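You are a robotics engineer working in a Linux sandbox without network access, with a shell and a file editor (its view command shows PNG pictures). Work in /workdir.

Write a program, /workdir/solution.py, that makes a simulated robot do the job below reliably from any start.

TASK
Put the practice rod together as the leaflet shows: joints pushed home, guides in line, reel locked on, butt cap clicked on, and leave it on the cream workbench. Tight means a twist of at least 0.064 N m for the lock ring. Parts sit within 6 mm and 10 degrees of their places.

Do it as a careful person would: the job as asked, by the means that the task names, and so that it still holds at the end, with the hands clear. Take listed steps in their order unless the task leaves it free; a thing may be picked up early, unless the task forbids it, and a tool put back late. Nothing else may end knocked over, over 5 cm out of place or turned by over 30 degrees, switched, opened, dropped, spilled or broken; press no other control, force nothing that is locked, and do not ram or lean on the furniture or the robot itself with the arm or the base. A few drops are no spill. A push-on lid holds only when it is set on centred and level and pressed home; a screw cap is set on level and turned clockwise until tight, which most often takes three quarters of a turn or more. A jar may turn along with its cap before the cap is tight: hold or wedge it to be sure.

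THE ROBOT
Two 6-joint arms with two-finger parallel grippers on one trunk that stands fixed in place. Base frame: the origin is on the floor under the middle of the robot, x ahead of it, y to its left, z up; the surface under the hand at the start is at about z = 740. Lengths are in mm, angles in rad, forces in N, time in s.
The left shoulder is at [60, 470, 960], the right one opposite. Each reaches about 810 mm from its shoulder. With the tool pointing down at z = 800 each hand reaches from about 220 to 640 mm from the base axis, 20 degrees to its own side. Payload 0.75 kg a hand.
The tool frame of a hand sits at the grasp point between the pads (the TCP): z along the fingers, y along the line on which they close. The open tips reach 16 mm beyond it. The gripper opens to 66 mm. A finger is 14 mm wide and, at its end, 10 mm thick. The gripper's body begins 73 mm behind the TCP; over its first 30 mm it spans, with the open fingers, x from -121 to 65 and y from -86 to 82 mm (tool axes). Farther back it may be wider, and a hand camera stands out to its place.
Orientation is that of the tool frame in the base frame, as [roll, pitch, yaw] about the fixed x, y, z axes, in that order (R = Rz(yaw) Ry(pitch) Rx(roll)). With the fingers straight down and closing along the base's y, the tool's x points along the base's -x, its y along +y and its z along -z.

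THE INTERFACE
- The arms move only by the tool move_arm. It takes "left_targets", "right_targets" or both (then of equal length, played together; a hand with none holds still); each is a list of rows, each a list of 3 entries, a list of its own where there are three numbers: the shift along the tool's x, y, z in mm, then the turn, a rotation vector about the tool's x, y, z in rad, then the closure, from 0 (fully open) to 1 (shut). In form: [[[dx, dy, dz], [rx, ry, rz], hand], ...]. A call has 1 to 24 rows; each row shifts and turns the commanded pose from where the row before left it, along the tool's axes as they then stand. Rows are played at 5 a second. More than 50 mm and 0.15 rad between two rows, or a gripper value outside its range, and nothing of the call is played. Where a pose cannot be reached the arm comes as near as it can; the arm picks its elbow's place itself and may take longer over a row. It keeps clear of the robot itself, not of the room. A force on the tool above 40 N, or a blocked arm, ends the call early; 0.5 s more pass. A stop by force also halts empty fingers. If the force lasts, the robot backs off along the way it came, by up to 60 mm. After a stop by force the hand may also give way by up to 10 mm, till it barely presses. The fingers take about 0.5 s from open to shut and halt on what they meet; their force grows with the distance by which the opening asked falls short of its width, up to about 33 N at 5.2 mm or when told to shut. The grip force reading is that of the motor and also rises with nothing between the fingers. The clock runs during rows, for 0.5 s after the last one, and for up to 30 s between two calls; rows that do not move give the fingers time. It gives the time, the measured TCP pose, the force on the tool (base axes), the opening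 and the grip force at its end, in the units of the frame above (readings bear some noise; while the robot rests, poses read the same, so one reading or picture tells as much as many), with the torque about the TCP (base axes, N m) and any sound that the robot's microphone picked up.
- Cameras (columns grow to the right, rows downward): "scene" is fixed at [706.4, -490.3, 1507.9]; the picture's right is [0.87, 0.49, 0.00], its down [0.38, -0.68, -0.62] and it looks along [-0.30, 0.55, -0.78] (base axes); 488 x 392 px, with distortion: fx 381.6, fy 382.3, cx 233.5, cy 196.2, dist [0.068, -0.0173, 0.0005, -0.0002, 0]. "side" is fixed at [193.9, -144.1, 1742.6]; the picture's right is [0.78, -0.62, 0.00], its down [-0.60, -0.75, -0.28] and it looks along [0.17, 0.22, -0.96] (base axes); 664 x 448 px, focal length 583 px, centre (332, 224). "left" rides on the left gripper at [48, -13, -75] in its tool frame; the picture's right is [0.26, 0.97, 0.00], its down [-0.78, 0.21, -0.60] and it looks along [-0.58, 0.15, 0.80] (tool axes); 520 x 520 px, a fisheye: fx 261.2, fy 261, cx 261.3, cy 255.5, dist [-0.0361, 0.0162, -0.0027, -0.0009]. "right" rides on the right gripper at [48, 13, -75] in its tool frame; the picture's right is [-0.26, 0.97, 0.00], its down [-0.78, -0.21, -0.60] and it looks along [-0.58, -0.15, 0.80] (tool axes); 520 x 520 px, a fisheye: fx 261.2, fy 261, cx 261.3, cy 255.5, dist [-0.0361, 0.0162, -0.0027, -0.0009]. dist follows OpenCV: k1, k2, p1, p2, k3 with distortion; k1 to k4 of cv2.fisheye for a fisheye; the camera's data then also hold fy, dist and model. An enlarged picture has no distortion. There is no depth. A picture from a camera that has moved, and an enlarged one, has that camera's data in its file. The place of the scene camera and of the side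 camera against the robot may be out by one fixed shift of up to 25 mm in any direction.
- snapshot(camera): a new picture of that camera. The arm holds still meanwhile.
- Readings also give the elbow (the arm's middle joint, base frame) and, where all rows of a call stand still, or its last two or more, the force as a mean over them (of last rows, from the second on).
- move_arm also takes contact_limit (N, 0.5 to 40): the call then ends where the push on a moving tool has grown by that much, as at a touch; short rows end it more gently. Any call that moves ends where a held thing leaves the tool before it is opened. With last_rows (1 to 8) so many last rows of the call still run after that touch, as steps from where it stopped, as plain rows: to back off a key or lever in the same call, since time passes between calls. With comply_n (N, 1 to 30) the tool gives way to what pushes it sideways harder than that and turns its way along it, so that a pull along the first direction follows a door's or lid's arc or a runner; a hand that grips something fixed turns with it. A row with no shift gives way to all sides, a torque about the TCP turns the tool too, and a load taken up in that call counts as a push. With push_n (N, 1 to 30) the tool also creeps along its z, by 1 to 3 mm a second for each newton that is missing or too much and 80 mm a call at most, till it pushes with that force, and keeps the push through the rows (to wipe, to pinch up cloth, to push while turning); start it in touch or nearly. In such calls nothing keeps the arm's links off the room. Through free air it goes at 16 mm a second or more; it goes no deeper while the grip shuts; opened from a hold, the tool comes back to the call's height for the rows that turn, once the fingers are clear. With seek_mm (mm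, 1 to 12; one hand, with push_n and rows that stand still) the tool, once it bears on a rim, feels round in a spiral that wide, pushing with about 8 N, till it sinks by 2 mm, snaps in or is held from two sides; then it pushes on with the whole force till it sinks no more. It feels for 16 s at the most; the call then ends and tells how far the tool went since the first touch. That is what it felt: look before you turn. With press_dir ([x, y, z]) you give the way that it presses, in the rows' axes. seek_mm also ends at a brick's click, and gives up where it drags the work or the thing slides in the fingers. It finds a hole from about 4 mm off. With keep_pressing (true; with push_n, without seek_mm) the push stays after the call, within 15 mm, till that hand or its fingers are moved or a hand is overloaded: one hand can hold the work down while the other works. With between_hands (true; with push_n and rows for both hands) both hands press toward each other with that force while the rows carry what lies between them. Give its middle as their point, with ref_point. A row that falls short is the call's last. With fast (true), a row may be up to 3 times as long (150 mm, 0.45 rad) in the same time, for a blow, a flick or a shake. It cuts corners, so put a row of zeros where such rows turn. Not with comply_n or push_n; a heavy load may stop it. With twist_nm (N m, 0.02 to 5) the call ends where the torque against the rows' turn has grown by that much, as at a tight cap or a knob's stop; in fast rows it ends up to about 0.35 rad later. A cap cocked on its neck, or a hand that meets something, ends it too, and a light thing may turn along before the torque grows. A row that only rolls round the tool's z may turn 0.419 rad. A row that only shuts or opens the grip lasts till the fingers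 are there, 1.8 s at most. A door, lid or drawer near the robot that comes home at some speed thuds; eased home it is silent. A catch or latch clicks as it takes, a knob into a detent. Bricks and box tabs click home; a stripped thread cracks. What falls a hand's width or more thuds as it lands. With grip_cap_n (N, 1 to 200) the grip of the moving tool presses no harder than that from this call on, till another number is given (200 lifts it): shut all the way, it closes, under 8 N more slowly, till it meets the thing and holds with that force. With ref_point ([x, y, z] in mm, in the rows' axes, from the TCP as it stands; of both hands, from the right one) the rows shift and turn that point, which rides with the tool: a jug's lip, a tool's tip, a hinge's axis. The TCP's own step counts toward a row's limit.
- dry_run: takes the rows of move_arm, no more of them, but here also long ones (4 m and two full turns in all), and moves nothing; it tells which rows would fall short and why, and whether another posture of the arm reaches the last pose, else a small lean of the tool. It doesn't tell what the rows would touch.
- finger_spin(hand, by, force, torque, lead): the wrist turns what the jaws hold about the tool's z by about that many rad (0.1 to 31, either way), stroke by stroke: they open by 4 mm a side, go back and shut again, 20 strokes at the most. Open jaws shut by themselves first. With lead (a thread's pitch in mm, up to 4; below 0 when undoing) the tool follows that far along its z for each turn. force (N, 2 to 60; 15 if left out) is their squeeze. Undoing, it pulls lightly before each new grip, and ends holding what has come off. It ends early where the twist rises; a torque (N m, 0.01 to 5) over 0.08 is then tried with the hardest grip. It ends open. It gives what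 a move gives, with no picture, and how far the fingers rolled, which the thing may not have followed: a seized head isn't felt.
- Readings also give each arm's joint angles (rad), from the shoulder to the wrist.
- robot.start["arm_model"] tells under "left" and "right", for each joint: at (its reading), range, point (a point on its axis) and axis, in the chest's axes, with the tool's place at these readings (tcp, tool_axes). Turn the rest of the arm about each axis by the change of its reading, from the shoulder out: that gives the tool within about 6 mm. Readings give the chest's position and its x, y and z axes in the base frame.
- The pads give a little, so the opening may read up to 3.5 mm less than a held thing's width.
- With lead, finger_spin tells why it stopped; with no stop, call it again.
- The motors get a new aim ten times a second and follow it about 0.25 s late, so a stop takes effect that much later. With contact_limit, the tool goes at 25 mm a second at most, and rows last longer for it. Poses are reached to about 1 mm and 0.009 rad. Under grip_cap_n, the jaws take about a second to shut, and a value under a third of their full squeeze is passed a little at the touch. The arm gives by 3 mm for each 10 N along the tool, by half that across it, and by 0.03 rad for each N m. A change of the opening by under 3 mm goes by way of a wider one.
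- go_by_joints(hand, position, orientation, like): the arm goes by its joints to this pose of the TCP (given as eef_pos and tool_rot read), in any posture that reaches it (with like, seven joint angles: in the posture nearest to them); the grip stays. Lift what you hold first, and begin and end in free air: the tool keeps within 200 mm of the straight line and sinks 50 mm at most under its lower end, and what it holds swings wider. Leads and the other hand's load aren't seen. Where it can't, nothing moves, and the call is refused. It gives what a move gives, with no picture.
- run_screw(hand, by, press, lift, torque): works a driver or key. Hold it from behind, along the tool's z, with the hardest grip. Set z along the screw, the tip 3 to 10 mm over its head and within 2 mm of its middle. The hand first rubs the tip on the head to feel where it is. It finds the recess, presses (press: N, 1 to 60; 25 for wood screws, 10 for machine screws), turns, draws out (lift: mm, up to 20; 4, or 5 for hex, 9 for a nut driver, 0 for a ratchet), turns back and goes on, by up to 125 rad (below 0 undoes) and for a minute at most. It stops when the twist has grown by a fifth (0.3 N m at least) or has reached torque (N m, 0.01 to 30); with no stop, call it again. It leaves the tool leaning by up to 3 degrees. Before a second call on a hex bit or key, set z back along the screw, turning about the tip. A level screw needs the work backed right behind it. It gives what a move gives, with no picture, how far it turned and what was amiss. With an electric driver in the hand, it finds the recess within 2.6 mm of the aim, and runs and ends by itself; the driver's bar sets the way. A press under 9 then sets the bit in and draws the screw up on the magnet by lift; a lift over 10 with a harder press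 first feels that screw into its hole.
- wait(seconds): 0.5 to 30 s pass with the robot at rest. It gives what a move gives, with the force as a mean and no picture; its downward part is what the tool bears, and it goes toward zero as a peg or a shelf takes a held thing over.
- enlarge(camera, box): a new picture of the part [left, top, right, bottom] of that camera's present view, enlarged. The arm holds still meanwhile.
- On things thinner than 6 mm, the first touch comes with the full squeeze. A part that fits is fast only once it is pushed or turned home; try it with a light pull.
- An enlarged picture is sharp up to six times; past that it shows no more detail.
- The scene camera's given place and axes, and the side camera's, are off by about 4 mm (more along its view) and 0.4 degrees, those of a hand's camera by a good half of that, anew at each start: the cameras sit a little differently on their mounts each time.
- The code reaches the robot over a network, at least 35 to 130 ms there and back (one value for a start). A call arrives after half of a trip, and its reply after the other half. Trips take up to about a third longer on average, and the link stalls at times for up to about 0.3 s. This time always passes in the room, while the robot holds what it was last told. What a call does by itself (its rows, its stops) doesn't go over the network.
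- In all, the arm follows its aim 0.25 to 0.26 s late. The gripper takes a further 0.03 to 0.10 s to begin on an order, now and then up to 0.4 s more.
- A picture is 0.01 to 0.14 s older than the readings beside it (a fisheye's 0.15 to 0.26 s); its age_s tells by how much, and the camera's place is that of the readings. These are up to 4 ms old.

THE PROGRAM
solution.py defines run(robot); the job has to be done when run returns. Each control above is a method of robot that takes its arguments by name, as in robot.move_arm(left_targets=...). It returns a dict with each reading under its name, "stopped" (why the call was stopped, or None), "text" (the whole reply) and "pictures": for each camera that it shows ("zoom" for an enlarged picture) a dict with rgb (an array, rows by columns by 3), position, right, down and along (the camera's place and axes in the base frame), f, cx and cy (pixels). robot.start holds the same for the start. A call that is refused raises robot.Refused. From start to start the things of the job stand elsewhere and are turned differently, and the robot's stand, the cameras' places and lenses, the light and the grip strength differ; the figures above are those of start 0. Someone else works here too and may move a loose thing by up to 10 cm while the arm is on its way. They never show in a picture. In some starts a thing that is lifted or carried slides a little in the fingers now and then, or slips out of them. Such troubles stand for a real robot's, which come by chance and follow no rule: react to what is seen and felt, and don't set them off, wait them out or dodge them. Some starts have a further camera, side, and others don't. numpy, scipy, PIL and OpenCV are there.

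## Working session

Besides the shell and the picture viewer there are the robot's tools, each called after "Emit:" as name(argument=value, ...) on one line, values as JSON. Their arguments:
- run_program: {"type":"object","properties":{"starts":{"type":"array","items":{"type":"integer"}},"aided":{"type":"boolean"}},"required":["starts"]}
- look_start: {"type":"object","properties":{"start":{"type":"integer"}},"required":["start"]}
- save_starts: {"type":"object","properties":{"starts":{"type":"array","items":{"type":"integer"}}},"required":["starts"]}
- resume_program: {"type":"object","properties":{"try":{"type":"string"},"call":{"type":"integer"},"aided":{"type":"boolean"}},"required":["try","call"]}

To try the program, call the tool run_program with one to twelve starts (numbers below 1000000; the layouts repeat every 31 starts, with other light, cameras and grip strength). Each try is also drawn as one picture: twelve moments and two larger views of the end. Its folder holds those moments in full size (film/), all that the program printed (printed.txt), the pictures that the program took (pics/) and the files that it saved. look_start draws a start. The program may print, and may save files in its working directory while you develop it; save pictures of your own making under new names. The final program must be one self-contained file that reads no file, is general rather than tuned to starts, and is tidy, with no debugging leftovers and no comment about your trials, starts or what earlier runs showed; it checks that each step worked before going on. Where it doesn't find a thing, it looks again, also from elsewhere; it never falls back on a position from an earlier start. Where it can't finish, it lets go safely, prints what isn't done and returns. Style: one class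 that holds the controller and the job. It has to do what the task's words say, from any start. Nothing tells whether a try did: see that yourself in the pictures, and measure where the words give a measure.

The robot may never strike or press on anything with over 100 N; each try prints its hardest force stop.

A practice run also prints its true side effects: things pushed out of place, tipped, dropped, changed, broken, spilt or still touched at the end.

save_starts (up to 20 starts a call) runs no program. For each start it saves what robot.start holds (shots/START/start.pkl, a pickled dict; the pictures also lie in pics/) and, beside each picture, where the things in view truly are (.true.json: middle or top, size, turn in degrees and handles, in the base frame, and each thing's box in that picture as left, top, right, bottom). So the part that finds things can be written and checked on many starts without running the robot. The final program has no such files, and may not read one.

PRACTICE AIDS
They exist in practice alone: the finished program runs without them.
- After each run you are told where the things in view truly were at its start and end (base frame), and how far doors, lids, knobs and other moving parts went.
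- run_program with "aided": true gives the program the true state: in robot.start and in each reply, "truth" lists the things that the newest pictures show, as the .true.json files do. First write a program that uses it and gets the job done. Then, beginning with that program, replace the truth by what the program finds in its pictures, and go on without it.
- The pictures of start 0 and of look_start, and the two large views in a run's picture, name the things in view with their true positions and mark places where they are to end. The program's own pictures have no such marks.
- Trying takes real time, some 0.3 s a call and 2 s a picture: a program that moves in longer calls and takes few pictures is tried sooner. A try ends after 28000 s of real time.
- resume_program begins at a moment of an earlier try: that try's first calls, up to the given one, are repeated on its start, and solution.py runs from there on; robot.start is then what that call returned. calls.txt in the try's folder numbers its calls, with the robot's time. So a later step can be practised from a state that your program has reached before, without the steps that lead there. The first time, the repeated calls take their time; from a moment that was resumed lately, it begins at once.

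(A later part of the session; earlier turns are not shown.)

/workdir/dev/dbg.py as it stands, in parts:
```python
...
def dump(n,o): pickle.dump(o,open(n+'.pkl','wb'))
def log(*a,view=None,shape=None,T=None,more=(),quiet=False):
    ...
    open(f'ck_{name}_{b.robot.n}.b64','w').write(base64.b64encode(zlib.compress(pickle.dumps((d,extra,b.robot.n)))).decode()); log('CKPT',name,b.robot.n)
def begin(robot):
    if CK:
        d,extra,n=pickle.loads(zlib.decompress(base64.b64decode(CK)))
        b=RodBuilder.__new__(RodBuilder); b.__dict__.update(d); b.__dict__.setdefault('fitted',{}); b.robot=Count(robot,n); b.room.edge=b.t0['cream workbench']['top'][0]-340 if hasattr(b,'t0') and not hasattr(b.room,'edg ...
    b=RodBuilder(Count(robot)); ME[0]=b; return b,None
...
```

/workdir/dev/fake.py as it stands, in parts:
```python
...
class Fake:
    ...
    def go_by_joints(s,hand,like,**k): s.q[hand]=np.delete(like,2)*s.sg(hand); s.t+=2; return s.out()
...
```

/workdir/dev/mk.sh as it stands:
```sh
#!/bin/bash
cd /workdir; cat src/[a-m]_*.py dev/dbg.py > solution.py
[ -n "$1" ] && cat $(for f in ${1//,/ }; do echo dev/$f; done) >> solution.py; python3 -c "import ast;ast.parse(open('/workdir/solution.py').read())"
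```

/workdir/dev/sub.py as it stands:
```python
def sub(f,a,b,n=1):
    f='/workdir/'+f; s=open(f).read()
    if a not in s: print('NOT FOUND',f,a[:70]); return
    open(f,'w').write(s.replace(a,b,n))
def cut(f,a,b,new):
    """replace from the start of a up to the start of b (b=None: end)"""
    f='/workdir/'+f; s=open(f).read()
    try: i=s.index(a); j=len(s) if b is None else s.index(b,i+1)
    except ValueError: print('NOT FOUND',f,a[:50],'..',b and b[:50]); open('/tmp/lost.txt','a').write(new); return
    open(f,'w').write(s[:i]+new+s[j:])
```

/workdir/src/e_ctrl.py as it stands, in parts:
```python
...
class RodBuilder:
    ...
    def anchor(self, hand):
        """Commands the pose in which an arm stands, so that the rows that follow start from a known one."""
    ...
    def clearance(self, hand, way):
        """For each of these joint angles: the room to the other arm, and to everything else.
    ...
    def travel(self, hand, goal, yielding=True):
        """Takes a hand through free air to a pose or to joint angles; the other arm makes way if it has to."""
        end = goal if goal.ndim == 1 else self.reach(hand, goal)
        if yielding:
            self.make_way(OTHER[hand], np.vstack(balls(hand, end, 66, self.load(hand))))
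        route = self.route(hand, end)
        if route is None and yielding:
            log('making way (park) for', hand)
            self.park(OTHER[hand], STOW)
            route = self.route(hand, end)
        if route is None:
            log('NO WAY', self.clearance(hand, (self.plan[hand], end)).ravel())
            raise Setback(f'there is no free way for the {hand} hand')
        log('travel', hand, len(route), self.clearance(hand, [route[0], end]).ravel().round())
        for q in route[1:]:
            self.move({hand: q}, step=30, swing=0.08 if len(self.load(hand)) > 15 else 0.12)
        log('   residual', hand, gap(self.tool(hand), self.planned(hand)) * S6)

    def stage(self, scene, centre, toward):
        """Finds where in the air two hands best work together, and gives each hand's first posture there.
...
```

Emit:
run_program(starts=[66,45,48,51,63,71])

```text
start 66: the program ran to its end; ended at 1204 s after 613 calls; force stops 1, the hardest at 40 N; side effects: practice butt is still touched; practice reel is still touched; picture: runs/042_start66/film.png
truly, at the start (base frame, mm): cream workbench top [525.0, 30.0, 740.0], turned -90.0 degrees; red-banded rod section middle [401.0, 309.0, 764.0], turned -95.0 degrees; yellow-banded rod section middle [340.0, 316.0, 764.0], turned 80.0 degrees; green-banded rod section middle [467.0, 298.0, 765.0], turned -98.0 degrees; blue-banded rod section middle [370.0, 312.0, 758.0], turned -8.0 degrees; white-banded rod section middle [445.0, 301.0, 766.0], turned 83.0 degrees; cork-gripped butt section middle [551.0, -153.0, 766.0], turned -94.0 degrees; small fly reel middle [382.0, -2.0, 758.0], turned -177.0 degrees; lock ring middle [411.0, -103.0, 748.0], turned -175.0 degrees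; butt cap middle [335.0, -197.0, 750.0], turned 73.0 degrees; blue small fly reel spool middle [378.0, -7.0, 775.0], turned to 0.0 degrees (shut 0.0, open 360.0); section rest middle [404.0, 307.0, 754.0], turned -98.0 degrees; grip rest middle [552.0, -143.0, 752.0], turned -94.0 degrees; leaflet middle [727.0, 46.0, 873.0], turned -82.0 degrees
truly, at the end (base frame, mm): cream workbench top [525.0, 30.0, 740.0], turned -90.0 degrees; red-banded rod section middle [820.0, -14.0, 1597.0], turned 93.0 degrees; yellow-banded rod section middle [715.0, -40.0, 1455.0], turned 93.0 degrees; green-banded rod section middle [613.0, -65.0, 1315.0], turned 95.0 degrees; blue-banded rod section middle [509.0, -91.0, 1175.0], turned 93.0 degrees; white-banded rod section middle [408.0, -116.0, 1033.0], turned 94.0 degrees; cork-gripped butt section middle [292.0, -148.0, 855.0], turned 95.0 degrees; small fly reel middle [210.0, -157.0, 817.0], turned 91.0 degrees; lock ring middle [227.0, -164.0, 763.0], turned 55.0 degrees; butt cap middle [335.0, -197.0, 750.0], turned 73.0 degrees; blue small fly reel drag knob middle [204.0, -142.0, 818.0], turned to 0.0 degrees (shut 0.0, open 300.0); blue small fly reel spool middle [205.0, -174.0, 821.0], turned to 43.6 degrees (shut 0.0, open 360.0); grip rest middle [552.0, -143.0, 752.0], turned -94.0 degrees; leaflet middle [727.0, 46.0, 873.0], turned -82.0 degrees
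truly, parts that move: blue small fly reel spool turns from 0 (shut) to 360 (open) degrees: 0 at the start, 0 to 0 on the way, 0 at the end; blue small fly reel drag knob turns from 0 (shut) to 300 (open) degrees: 0 at the start, 0 to 0 on the way, 0 at the end; blue small fly reel spool turns from 0 (shut) to 360 (open) degrees: -0 at the start, -0 to -0 on the way, -0 at the end; blue small fly reel drag knob turns from 0 (shut) to 300 (open) degrees: -0 at the start, -0 to -0 on the way, -0 at the end; blue small fly reel spool turns from 0 (shut) to 360 (open) degrees: -0 at the start, -0 to -0 on the way, -0 at the end; blue small fly reel drag knob turns from 0 (shut) to 300 (open) degrees: 0 at the start, 0 to 0 on the way, 0 at the end; blue small fly reel spool turns from 0 (shut) to 360 (open) degrees: 0 at the start, 0 to 0 on the way, 0 at the end; blue small fly reel drag knob turns from 0 (shut) to 300 (open) degrees: 0 at the start, 0 to 0 on the way, 0 at the end
Not done: the cap part is not fitted; the lock ring is not tight; the rod is not laid on the bench; the hands are not clear. Last trouble: there is no free way for the left hand.

start 45: the program ran to its end; ended at 899 s after 575 calls; force stops 0; side effects: none; picture: runs/042_start45/film.png
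truly, at the start (base frame, mm): cream workbench top [525.0, 80.0, 740.0], turned -90.0 degrees; red-banded rod section middle [466.0, 284.0, 764.0], turned -97.0 degrees; yellow-banded rod section middle [405.0, 293.0, 764.0], turned 78.0 degrees; green-banded rod section middle [531.0, 270.0, 765.0], turned -101.0 degrees; blue-banded rod section middle [435.0, 288.0, 758.0], turned -10.0 degrees; white-banded rod section middle [510.0, 274.0, 766.0], turned 81.0 degrees; cork-gripped butt section middle [557.0, -110.0, 766.0], turned -87.0 degrees; small fly reel middle [463.0, 84.0, 758.0], turned 145.0 degrees; lock ring middle [307.0, 133.0, 748.0], turned 52.0 degrees; butt cap middle [439.0, -95.0, 750.0], turned -146.0 degrees; blue small fly reel spool middle [456.0, 82.0, 775.0], turned to 0.0 degrees (shut 0.0, open 360.0); section rest middle [469.0, 282.0, 754.0], turned -100.0 degrees; grip rest middle [557.0, -100.0, 752.0], turned -87.0 degrees; leaflet middle [725.0, 39.0, 873.0], turned -87.0 degrees
truly, at the end (base frame, mm): cream workbench top [525.0, 80.0, 740.0], turned -90.0 degrees; red-banded rod section middle [249.0, 512.0, 744.0], turned -169.0 degrees; yellow-banded rod section middle [276.0, 336.0, 745.0], turned -168.0 degrees; green-banded rod section middle [304.0, 162.0, 747.0], turned -168.0 degrees; blue-banded rod section middle [329.0, -12.0, 749.0], turned -166.0 degrees; white-banded rod section middle [356.0, -186.0, 751.0], turned -166.0 degrees; cork-gripped butt section middle [398.0, -397.0, 753.0], turned -165.0 degrees; small fly reel middle [366.0, -482.0, 759.0], turned -163.0 degrees; lock ring middle [416.0, -509.0, 754.0], turned 9.0 degrees; butt cap middle [420.0, -533.0, 755.0], turned 12.0 degrees; blue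 small fly reel spool middle [361.0, -484.0, 776.0], turned to 0.5 degrees (shut 0.0, open 360.0); blue small fly reel drag knob middle [358.0, -483.0, 745.0], turned to 0.0 degrees (shut 0.0, open 300.0)
truly, parts that move: blue small fly reel spool turns from 0 (shut) to 360 (open) degrees: 0 at the start, 0 to 0 on the way, -0 at the end; blue small fly reel drag knob turns from 0 (shut) to 300 (open) degrees: 0 at the start, 0 to 0 on the way, 0 at the end; blue small fly reel spool turns from 0 (shut) to 360 (open) degrees: -0 at the start, -0 to -0 on the way, -0 at the end; blue small fly reel drag knob turns from 0 (shut) to 300 (open) degrees: 0 at the start, 0 to 0 on the way, 0 at the end; blue small fly reel spool turns from 0 (shut) to 360 (open) degrees: -0 at the start, -0 to -0 on the way, -0 at the end; blue small fly reel drag knob turns from 0 (shut) to 300 (open) degrees: 0 at the start, 0 to 0 on the way, 0 at the end; blue small fly reel spool turns from 0 (shut) to 360 (open) degrees: -0 at the start, -0 to -0 on the way, -0 at the end; blue small fly reel drag knob turns from 0 (shut) to 300 (open) degrees: 0 at the start, 0 to 0 on the way, 0 at the end
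The rod is put together and lies on the bench.

start 48: the program ran to its end; ended at 1474 s after 829 calls; force stops 0; side effects: practice butt is still touched; picture: runs/042_start48/film.png
truly, at the start (base frame, mm): cream workbench top [525.0, 130.0, 740.0], turned -90.0 degrees; red-banded rod section middle [384.0, 355.0, 764.0], turned -57.0 degrees; yellow-banded rod section middle [332.0, 322.0, 764.0], turned 119.0 degrees; green-banded rod section middle [442.0, 387.0, 765.0], turned -60.0 degrees; blue-banded rod section middle [358.0, 338.0, 758.0], turned 31.0 degrees; white-banded rod section middle [423.0, 376.0, 766.0], turned 122.0 degrees; cork-gripped butt section middle [550.0, -18.0, 766.0], turned -86.0 degrees; small fly reel middle [364.0, 158.0, 758.0], turned 137.0 degrees; lock ring middle [583.0, 202.0, 748.0], turned 84.0 degrees; butt cap middle [402.0, -39.0, 750.0], turned 54.0 degrees; blue small fly reel spool middle [357.0, 157.0, 775.0], turned to 0.0 degrees (shut 0.0, open 360.0); blue small fly reel drag knob middle [358.0, 159.0, 743.0], turned to 0.0 degrees (shut 0.0, open 300.0); section rest middle [387.0, 355.0, 754.0], turned -59.0 degrees; grip rest middle [549.0, -7.0, 752.0], turned -86.0 degrees
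truly, at the end (base frame, mm): cream workbench top [525.0, 130.0, 740.0], turned -90.0 degrees; red-banded rod section middle [197.0, 132.0, 1915.0], turned 122.0 degrees; yellow-banded rod section middle [230.0, 108.0, 1741.0], turned 123.0 degrees; green-banded rod section middle [262.0, 84.0, 1570.0], turned 123.0 degrees; blue-banded rod section middle [292.0, 59.0, 1398.0], turned 121.0 degrees; white-banded rod section middle [325.0, 35.0, 1227.0], turned 122.0 degrees; cork-gripped butt section middle [371.0, 11.0, 1019.0], turned 121.0 degrees; small fly reel middle [346.0, -23.0, 938.0], turned 118.0 degrees; lock ring middle [392.0, -4.0, 908.0], turned 113.0 degrees; butt cap middle [396.0, -7.0, 885.0], turned 56.0 degrees; blue small fly reel drag knob middle [334.0, -12.0, 934.0], turned to 3.0 degrees (shut 0.0, open 300.0); blue small fly reel spool middle [348.0, -41.0, 939.0], turned to 1.0 degrees (shut 0.0, open 360.0); grip rest middle [548.0, -8.0, 752.0], turned -86.0 degrees
truly, parts that move: blue small fly reel spool turns from 0 (shut) to 360 (open) degrees: 0 at the start, 0 to 0 on the way, 0 at the end; blue small fly reel drag knob turns from 0 (shut) to 300 (open) degrees: 0 at the start, 0 to 0 on the way, 0 at the end; blue small fly reel spool turns from 0 (shut) to 360 (open) degrees: 0 at the start, 0 to 0 on the way, 0 at the end; blue small fly reel drag knob turns from 0 (shut) to 300 (open) degrees: 0 at the start, 0 to 0 on the way, 0 at the end; blue small fly reel spool turns from 0 (shut) to 360 (open) degrees: -0 at the start, -0 to -0 on the way, -0 at the end; blue small fly reel drag knob turns from 0 (shut) to 300 (open) degrees: 0 at the start, 0 to 0 on the way, 0 at the end; blue small fly reel spool turns from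 0 (shut) to 360 (open) degrees: -0.1 at the start, -0.1 to -0.1 on the way, -0.1 at the end; blue small fly reel drag knob turns from 0 (shut) to 300 (open) degrees: 0 at the start, 0 to 0 on the way, 0 at the end
Not done: the rod is not laid on the bench; the hands are not clear. Last trouble: there is no free way for the right hand.

start 51: the program ran to its end; ended at 1005 s after 658 calls; force stops 0; side effects: none; picture: runs/042_start51/film.png
truly, at the start (base frame, mm): cream workbench top [675.0, 30.0, 740.0], turned -90.0 degrees; red-banded rod section middle [582.0, 314.0, 764.0], turned -118.0 degrees; yellow-banded rod section middle [528.0, 344.0, 764.0], turned 58.0 degrees; green-banded rod section middle [638.0, 278.0, 765.0], turned -121.0 degrees; blue-banded rod section middle [554.0, 328.0, 758.0], turned -31.0 degrees; white-banded rod section middle [619.0, 290.0, 766.0], turned 61.0 degrees; cork-gripped butt section middle [687.0, -159.0, 766.0], turned -91.0 degrees; small fly reel middle [520.0, 66.0, 758.0], turned 168.0 degrees; lock ring middle [562.0, -10.0, 748.0], turned 2.0 degrees; butt cap middle [599.0, -255.0, 750.0], turned -63.0 degrees; section rest middle [583.0, 311.0, 754.0], turned -121.0 degrees; blue small fly reel spool middle [514.0, 62.0, 775.0], turned to 0.0 degrees (shut 0.0, open 360.0)
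truly, at the end (base frame, mm): cream workbench top [675.0, 30.0, 740.0], turned -90.0 degrees; red-banded rod section middle [384.0, 524.0, 744.0], turned -173.0 degrees; yellow-banded rod section middle [395.0, 346.0, 745.0], turned -173.0 degrees; green-banded rod section middle [407.0, 171.0, 747.0], turned -172.0 degrees; blue-banded rod section middle [417.0, -5.0, 749.0], turned -171.0 degrees; white-banded rod section middle [428.0, -181.0, 751.0], turned -170.0 degrees; cork-gripped butt section middle [450.0, -394.0, 753.0], turned -170.0 degrees; small fly reel middle [411.0, -476.0, 759.0], turned -166.0 degrees; lock ring middle [458.0, -508.0, 755.0], turned 2.0 degrees; butt cap middle [460.0, -532.0, 755.0], turned 5.0 degrees
truly, parts that move: blue small fly reel spool turns from 0 (shut) to 360 (open) degrees: 0 at the start, 0 to 0 on the way, 0 at the end; blue small fly reel drag knob turns from 0 (shut) to 300 (open) degrees: 0 at the start, 0 to 0 on the way, 0 at the end; blue small fly reel spool turns from 0 (shut) to 360 (open) degrees: 0 at the start, 0 to 0 on the way, 0 at the end; blue small fly reel drag knob turns from 0 (shut) to 300 (open) degrees: 1.4 at the start, 1.4 to 1.4 on the way, 1.4 at the end; blue small fly reel spool turns from 0 (shut) to 360 (open) degrees: 0 at the start, 0 to 0 on the way, 0 at the end; blue small fly reel drag knob turns from 0 (shut) to 300 (open) degrees: 1.4 at the start, 1.3 to 1.4 on the way, 1.3 at the end; blue small fly reel spool turns from 0 (shut) to 360 (open) degrees: 0 at the start, 0 to 0 on the way, 0 at the end; blue small fly reel drag knob turns from 0 (shut) to 300 (open) degrees: 1.3 at the start, 1.3 to 1.3 on the way, 1.3 at the end
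The rod is put together and lies on the bench.

start 63: the program ran to its end; ended at 1542 s after 855 calls; force stops 0; side effects: practice butt is still touched; picture: runs/042_start63/film.png
truly, at the start (base frame, mm): cream workbench top [525.0, -70.0, 740.0], turned -90.0 degrees; red-banded rod section middle [364.0, 159.0, 764.0], turned -66.0 degrees; yellow-banded rod section middle [307.0, 135.0, 764.0], turned 109.0 degrees; green-banded rod section middle [427.0, 181.0, 765.0], turned -69.0 degrees; blue-banded rod section middle [336.0, 146.0, 758.0], turned 21.0 degrees; white-banded rod section middle [406.0, 173.0, 766.0], turned 112.0 degrees; cork-gripped butt section middle [541.0, -200.0, 766.0], turned -87.0 degrees; small fly reel middle [359.0, -87.0, 758.0], turned 171.0 degrees; lock ring middle [482.0, -82.0, 748.0], turned 64.0 degrees; butt cap middle [562.0, 14.0, 750.0], turned 9.0 degrees; blue small fly reel spool middle [354.0, -91.0, 775.0], turned to 0.0 degrees (shut 0.0, open 360.0); section rest middle [367.0, 158.0, 754.0], turned -69.0 degrees; blue small fly reel drag knob middle [353.0, -89.0, 743.0], turned to 0.0 degrees (shut 0.0, open 300.0); grip rest middle [540.0, -190.0, 752.0], turned -87.0 degrees
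truly, at the end (base frame, mm): cream workbench top [525.0, -70.0, 740.0], turned -90.0 degrees; red-banded rod section middle [356.0, -116.0, 1890.0], turned 112.0 degrees; yellow-banded rod section middle [358.0, -79.0, 1716.0], turned 114.0 degrees; green-banded rod section middle [360.0, -42.0, 1544.0], turned 114.0 degrees; blue-banded rod section middle [361.0, -6.0, 1372.0], turned 111.0 degrees; white-banded rod section middle [363.0, 31.0, 1199.0], turned 113.0 degrees; cork-gripped butt section middle [373.0, 79.0, 990.0], turned 114.0 degrees; small fly reel middle [332.0, 78.0, 909.0], turned 111.0 degrees; lock ring middle [375.0, 102.0, 879.0], turned 169.0 degrees; butt cap middle [375.0, 107.0, 856.0], turned -2.0 degrees; blue small fly reel drag knob middle [321.0, 90.0, 911.0], turned to 0.0 degrees (shut 0.0, open 300.0); blue small fly reel spool middle [332.0, 61.0, 904.0], turned to 1.8 degrees (shut 0.0, open 360.0); section rest middle [367.0, 158.0, 754.0], turned -69.0 degrees; leaflet middle [705.0, -82.0, 873.0], turned -92.0 degrees; grip rest middle [538.0, -193.0, 752.0], turned -86.0 degrees; wing nut middle [320.0, 925.0, 757.0], turned 0.0 degrees
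truly, parts that move: blue small fly reel spool turns from 0 (shut) to 360 (open) degrees: 0 at the start, 0 to 0 on the way, -0 at the end; blue small fly reel drag knob turns from 0 (shut) to 300 (open) degrees: 0 at the start, 0 to 0 on the way, -0 at the end; blue small fly reel spool turns from 0 (shut) to 360 (open) degrees: 0 at the start, 0 to 0 on the way, 0 at the end; blue small fly reel drag knob turns from 0 (shut) to 300 (open) degrees: 0 at the start, 0 to 0 on the way, 0 at the end; blue small fly reel spool turns from 0 (shut) to 360 (open) degrees: 0 at the start, 0 to 0 on the way, 0 at the end; blue small fly reel drag knob turns from 0 (shut) to 300 (open) degrees: 0 at the start, 0 to 0 on the way, 0 at the end; blue small fly reel spool turns from 0 (shut) to 360 (open) degrees: 0 at the start, 0 to 0 on the way, 0 at the end; blue small fly reel spool turns from 0 (shut) to 360 (open) degrees: 0 at the start, 0 to 0 on the way, 0 at the end
Not done: the rod is not laid on the bench; the hands are not clear. Last trouble: there is no free way for the right hand.

start 71: the program ran to its end; ended at 1013 s after 662 calls; force stops 0; side effects: none; picture: runs/042_start71/film.png
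truly, at the start (base frame, mm): cream workbench top [525.0, -20.0, 740.0], turned -90.0 degrees; red-banded rod section middle [434.0, 247.0, 764.0], turned -56.0 degrees; yellow-banded rod section middle [383.0, 214.0, 764.0], turned 120.0 degrees; green-banded rod section middle [492.0, 280.0, 765.0], turned -59.0 degrees; blue-banded rod section middle [409.0, 230.0, 758.0], turned 31.0 degrees; white-banded rod section middle [474.0, 269.0, 766.0], turned 122.0 degrees; cork-gripped butt section middle [542.0, -161.0, 766.0], turned -91.0 degrees; small fly reel middle [435.0, -76.0, 758.0], turned 163.0 degrees; lock ring middle [497.0, 70.0, 748.0], turned 126.0 degrees; butt cap middle [425.0, 19.0, 750.0], turned -77.0 degrees; section rest middle [438.0, 247.0, 754.0], turned -59.0 degrees; blue small fly reel spool middle [429.0, -80.0, 775.0], turned to 0.0 degrees (shut 0.0, open 360.0); blue small fly reel drag knob middle [429.0, -78.0, 743.0], turned to 0.0 degrees (shut 0.0, open 300.0); grip rest middle [542.0, -151.0, 752.0], turned -91.0 degrees; leaflet middle [721.0, -3.0, 873.0], turned -94.0 degrees
truly, at the end (base frame, mm): cream workbench top [525.0, -20.0, 740.0], turned -90.0 degrees; red-banded rod section middle [228.0, 512.0, 744.0], turned -172.0 degrees; yellow-banded rod section middle [247.0, 335.0, 745.0], turned -171.0 degrees; green-banded rod section middle [264.0, 160.0, 747.0], turned -170.0 degrees; blue-banded rod section middle [280.0, -15.0, 749.0], turned -168.0 degrees; white-banded rod section middle [298.0, -190.0, 751.0], turned -168.0 degrees; cork-gripped butt section middle [328.0, -403.0, 753.0], turned -166.0 degrees; small fly reel middle [292.0, -486.0, 759.0], turned -166.0 degrees; lock ring middle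 [340.0, -516.0, 754.0], turned 14.0 degrees; butt cap middle [343.0, -540.0, 755.0], turned -173.0 degrees; blue small fly reel spool middle [287.0, -488.0, 776.0], turned to 0.1 degrees (shut 0.0, open 360.0); blue small fly reel drag knob middle [284.0, -487.0, 745.0], turned to 1.3 degrees (shut 0.0, open 300.0)
truly, parts that move: blue small fly reel spool turns from 0 (shut) to 360 (open) degrees: 0 at the start, 0 to 0 on the way, 0 at the end; blue small fly reel drag knob turns from 0 (shut) to 300 (open) degrees: 0 at the start, 0 to 0 on the way, 0 at the end; blue small fly reel spool turns from 0 (shut) to 360 (open) degrees: -0 at the start, -0 to -0 on the way, -0 at the end; blue small fly reel drag knob turns from 0 (shut) to 300 (open) degrees: 0 at the start, 0 to 0 on the way, 0 at the end; blue small fly reel spool turns from 0 (shut) to 360 (open) degrees: -0 at the start, -0 to -0 on the way, -0 at the end; blue small fly reel drag knob turns from 0 (shut) to 300 (open) degrees: 0 at the start, 0 to 0 on the way, 0 at the end; blue small fly reel spool turns from 0 (shut) to 360 (open) degrees: -0 at the start, -0 to -0 on the way, -0 at the end; blue small fly reel drag knob turns from 0 (shut) to 300 (open) degrees: 0 at the start, 0 to 0 on the way, 0 at the end
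The rod is put together and lies on the bench.
```

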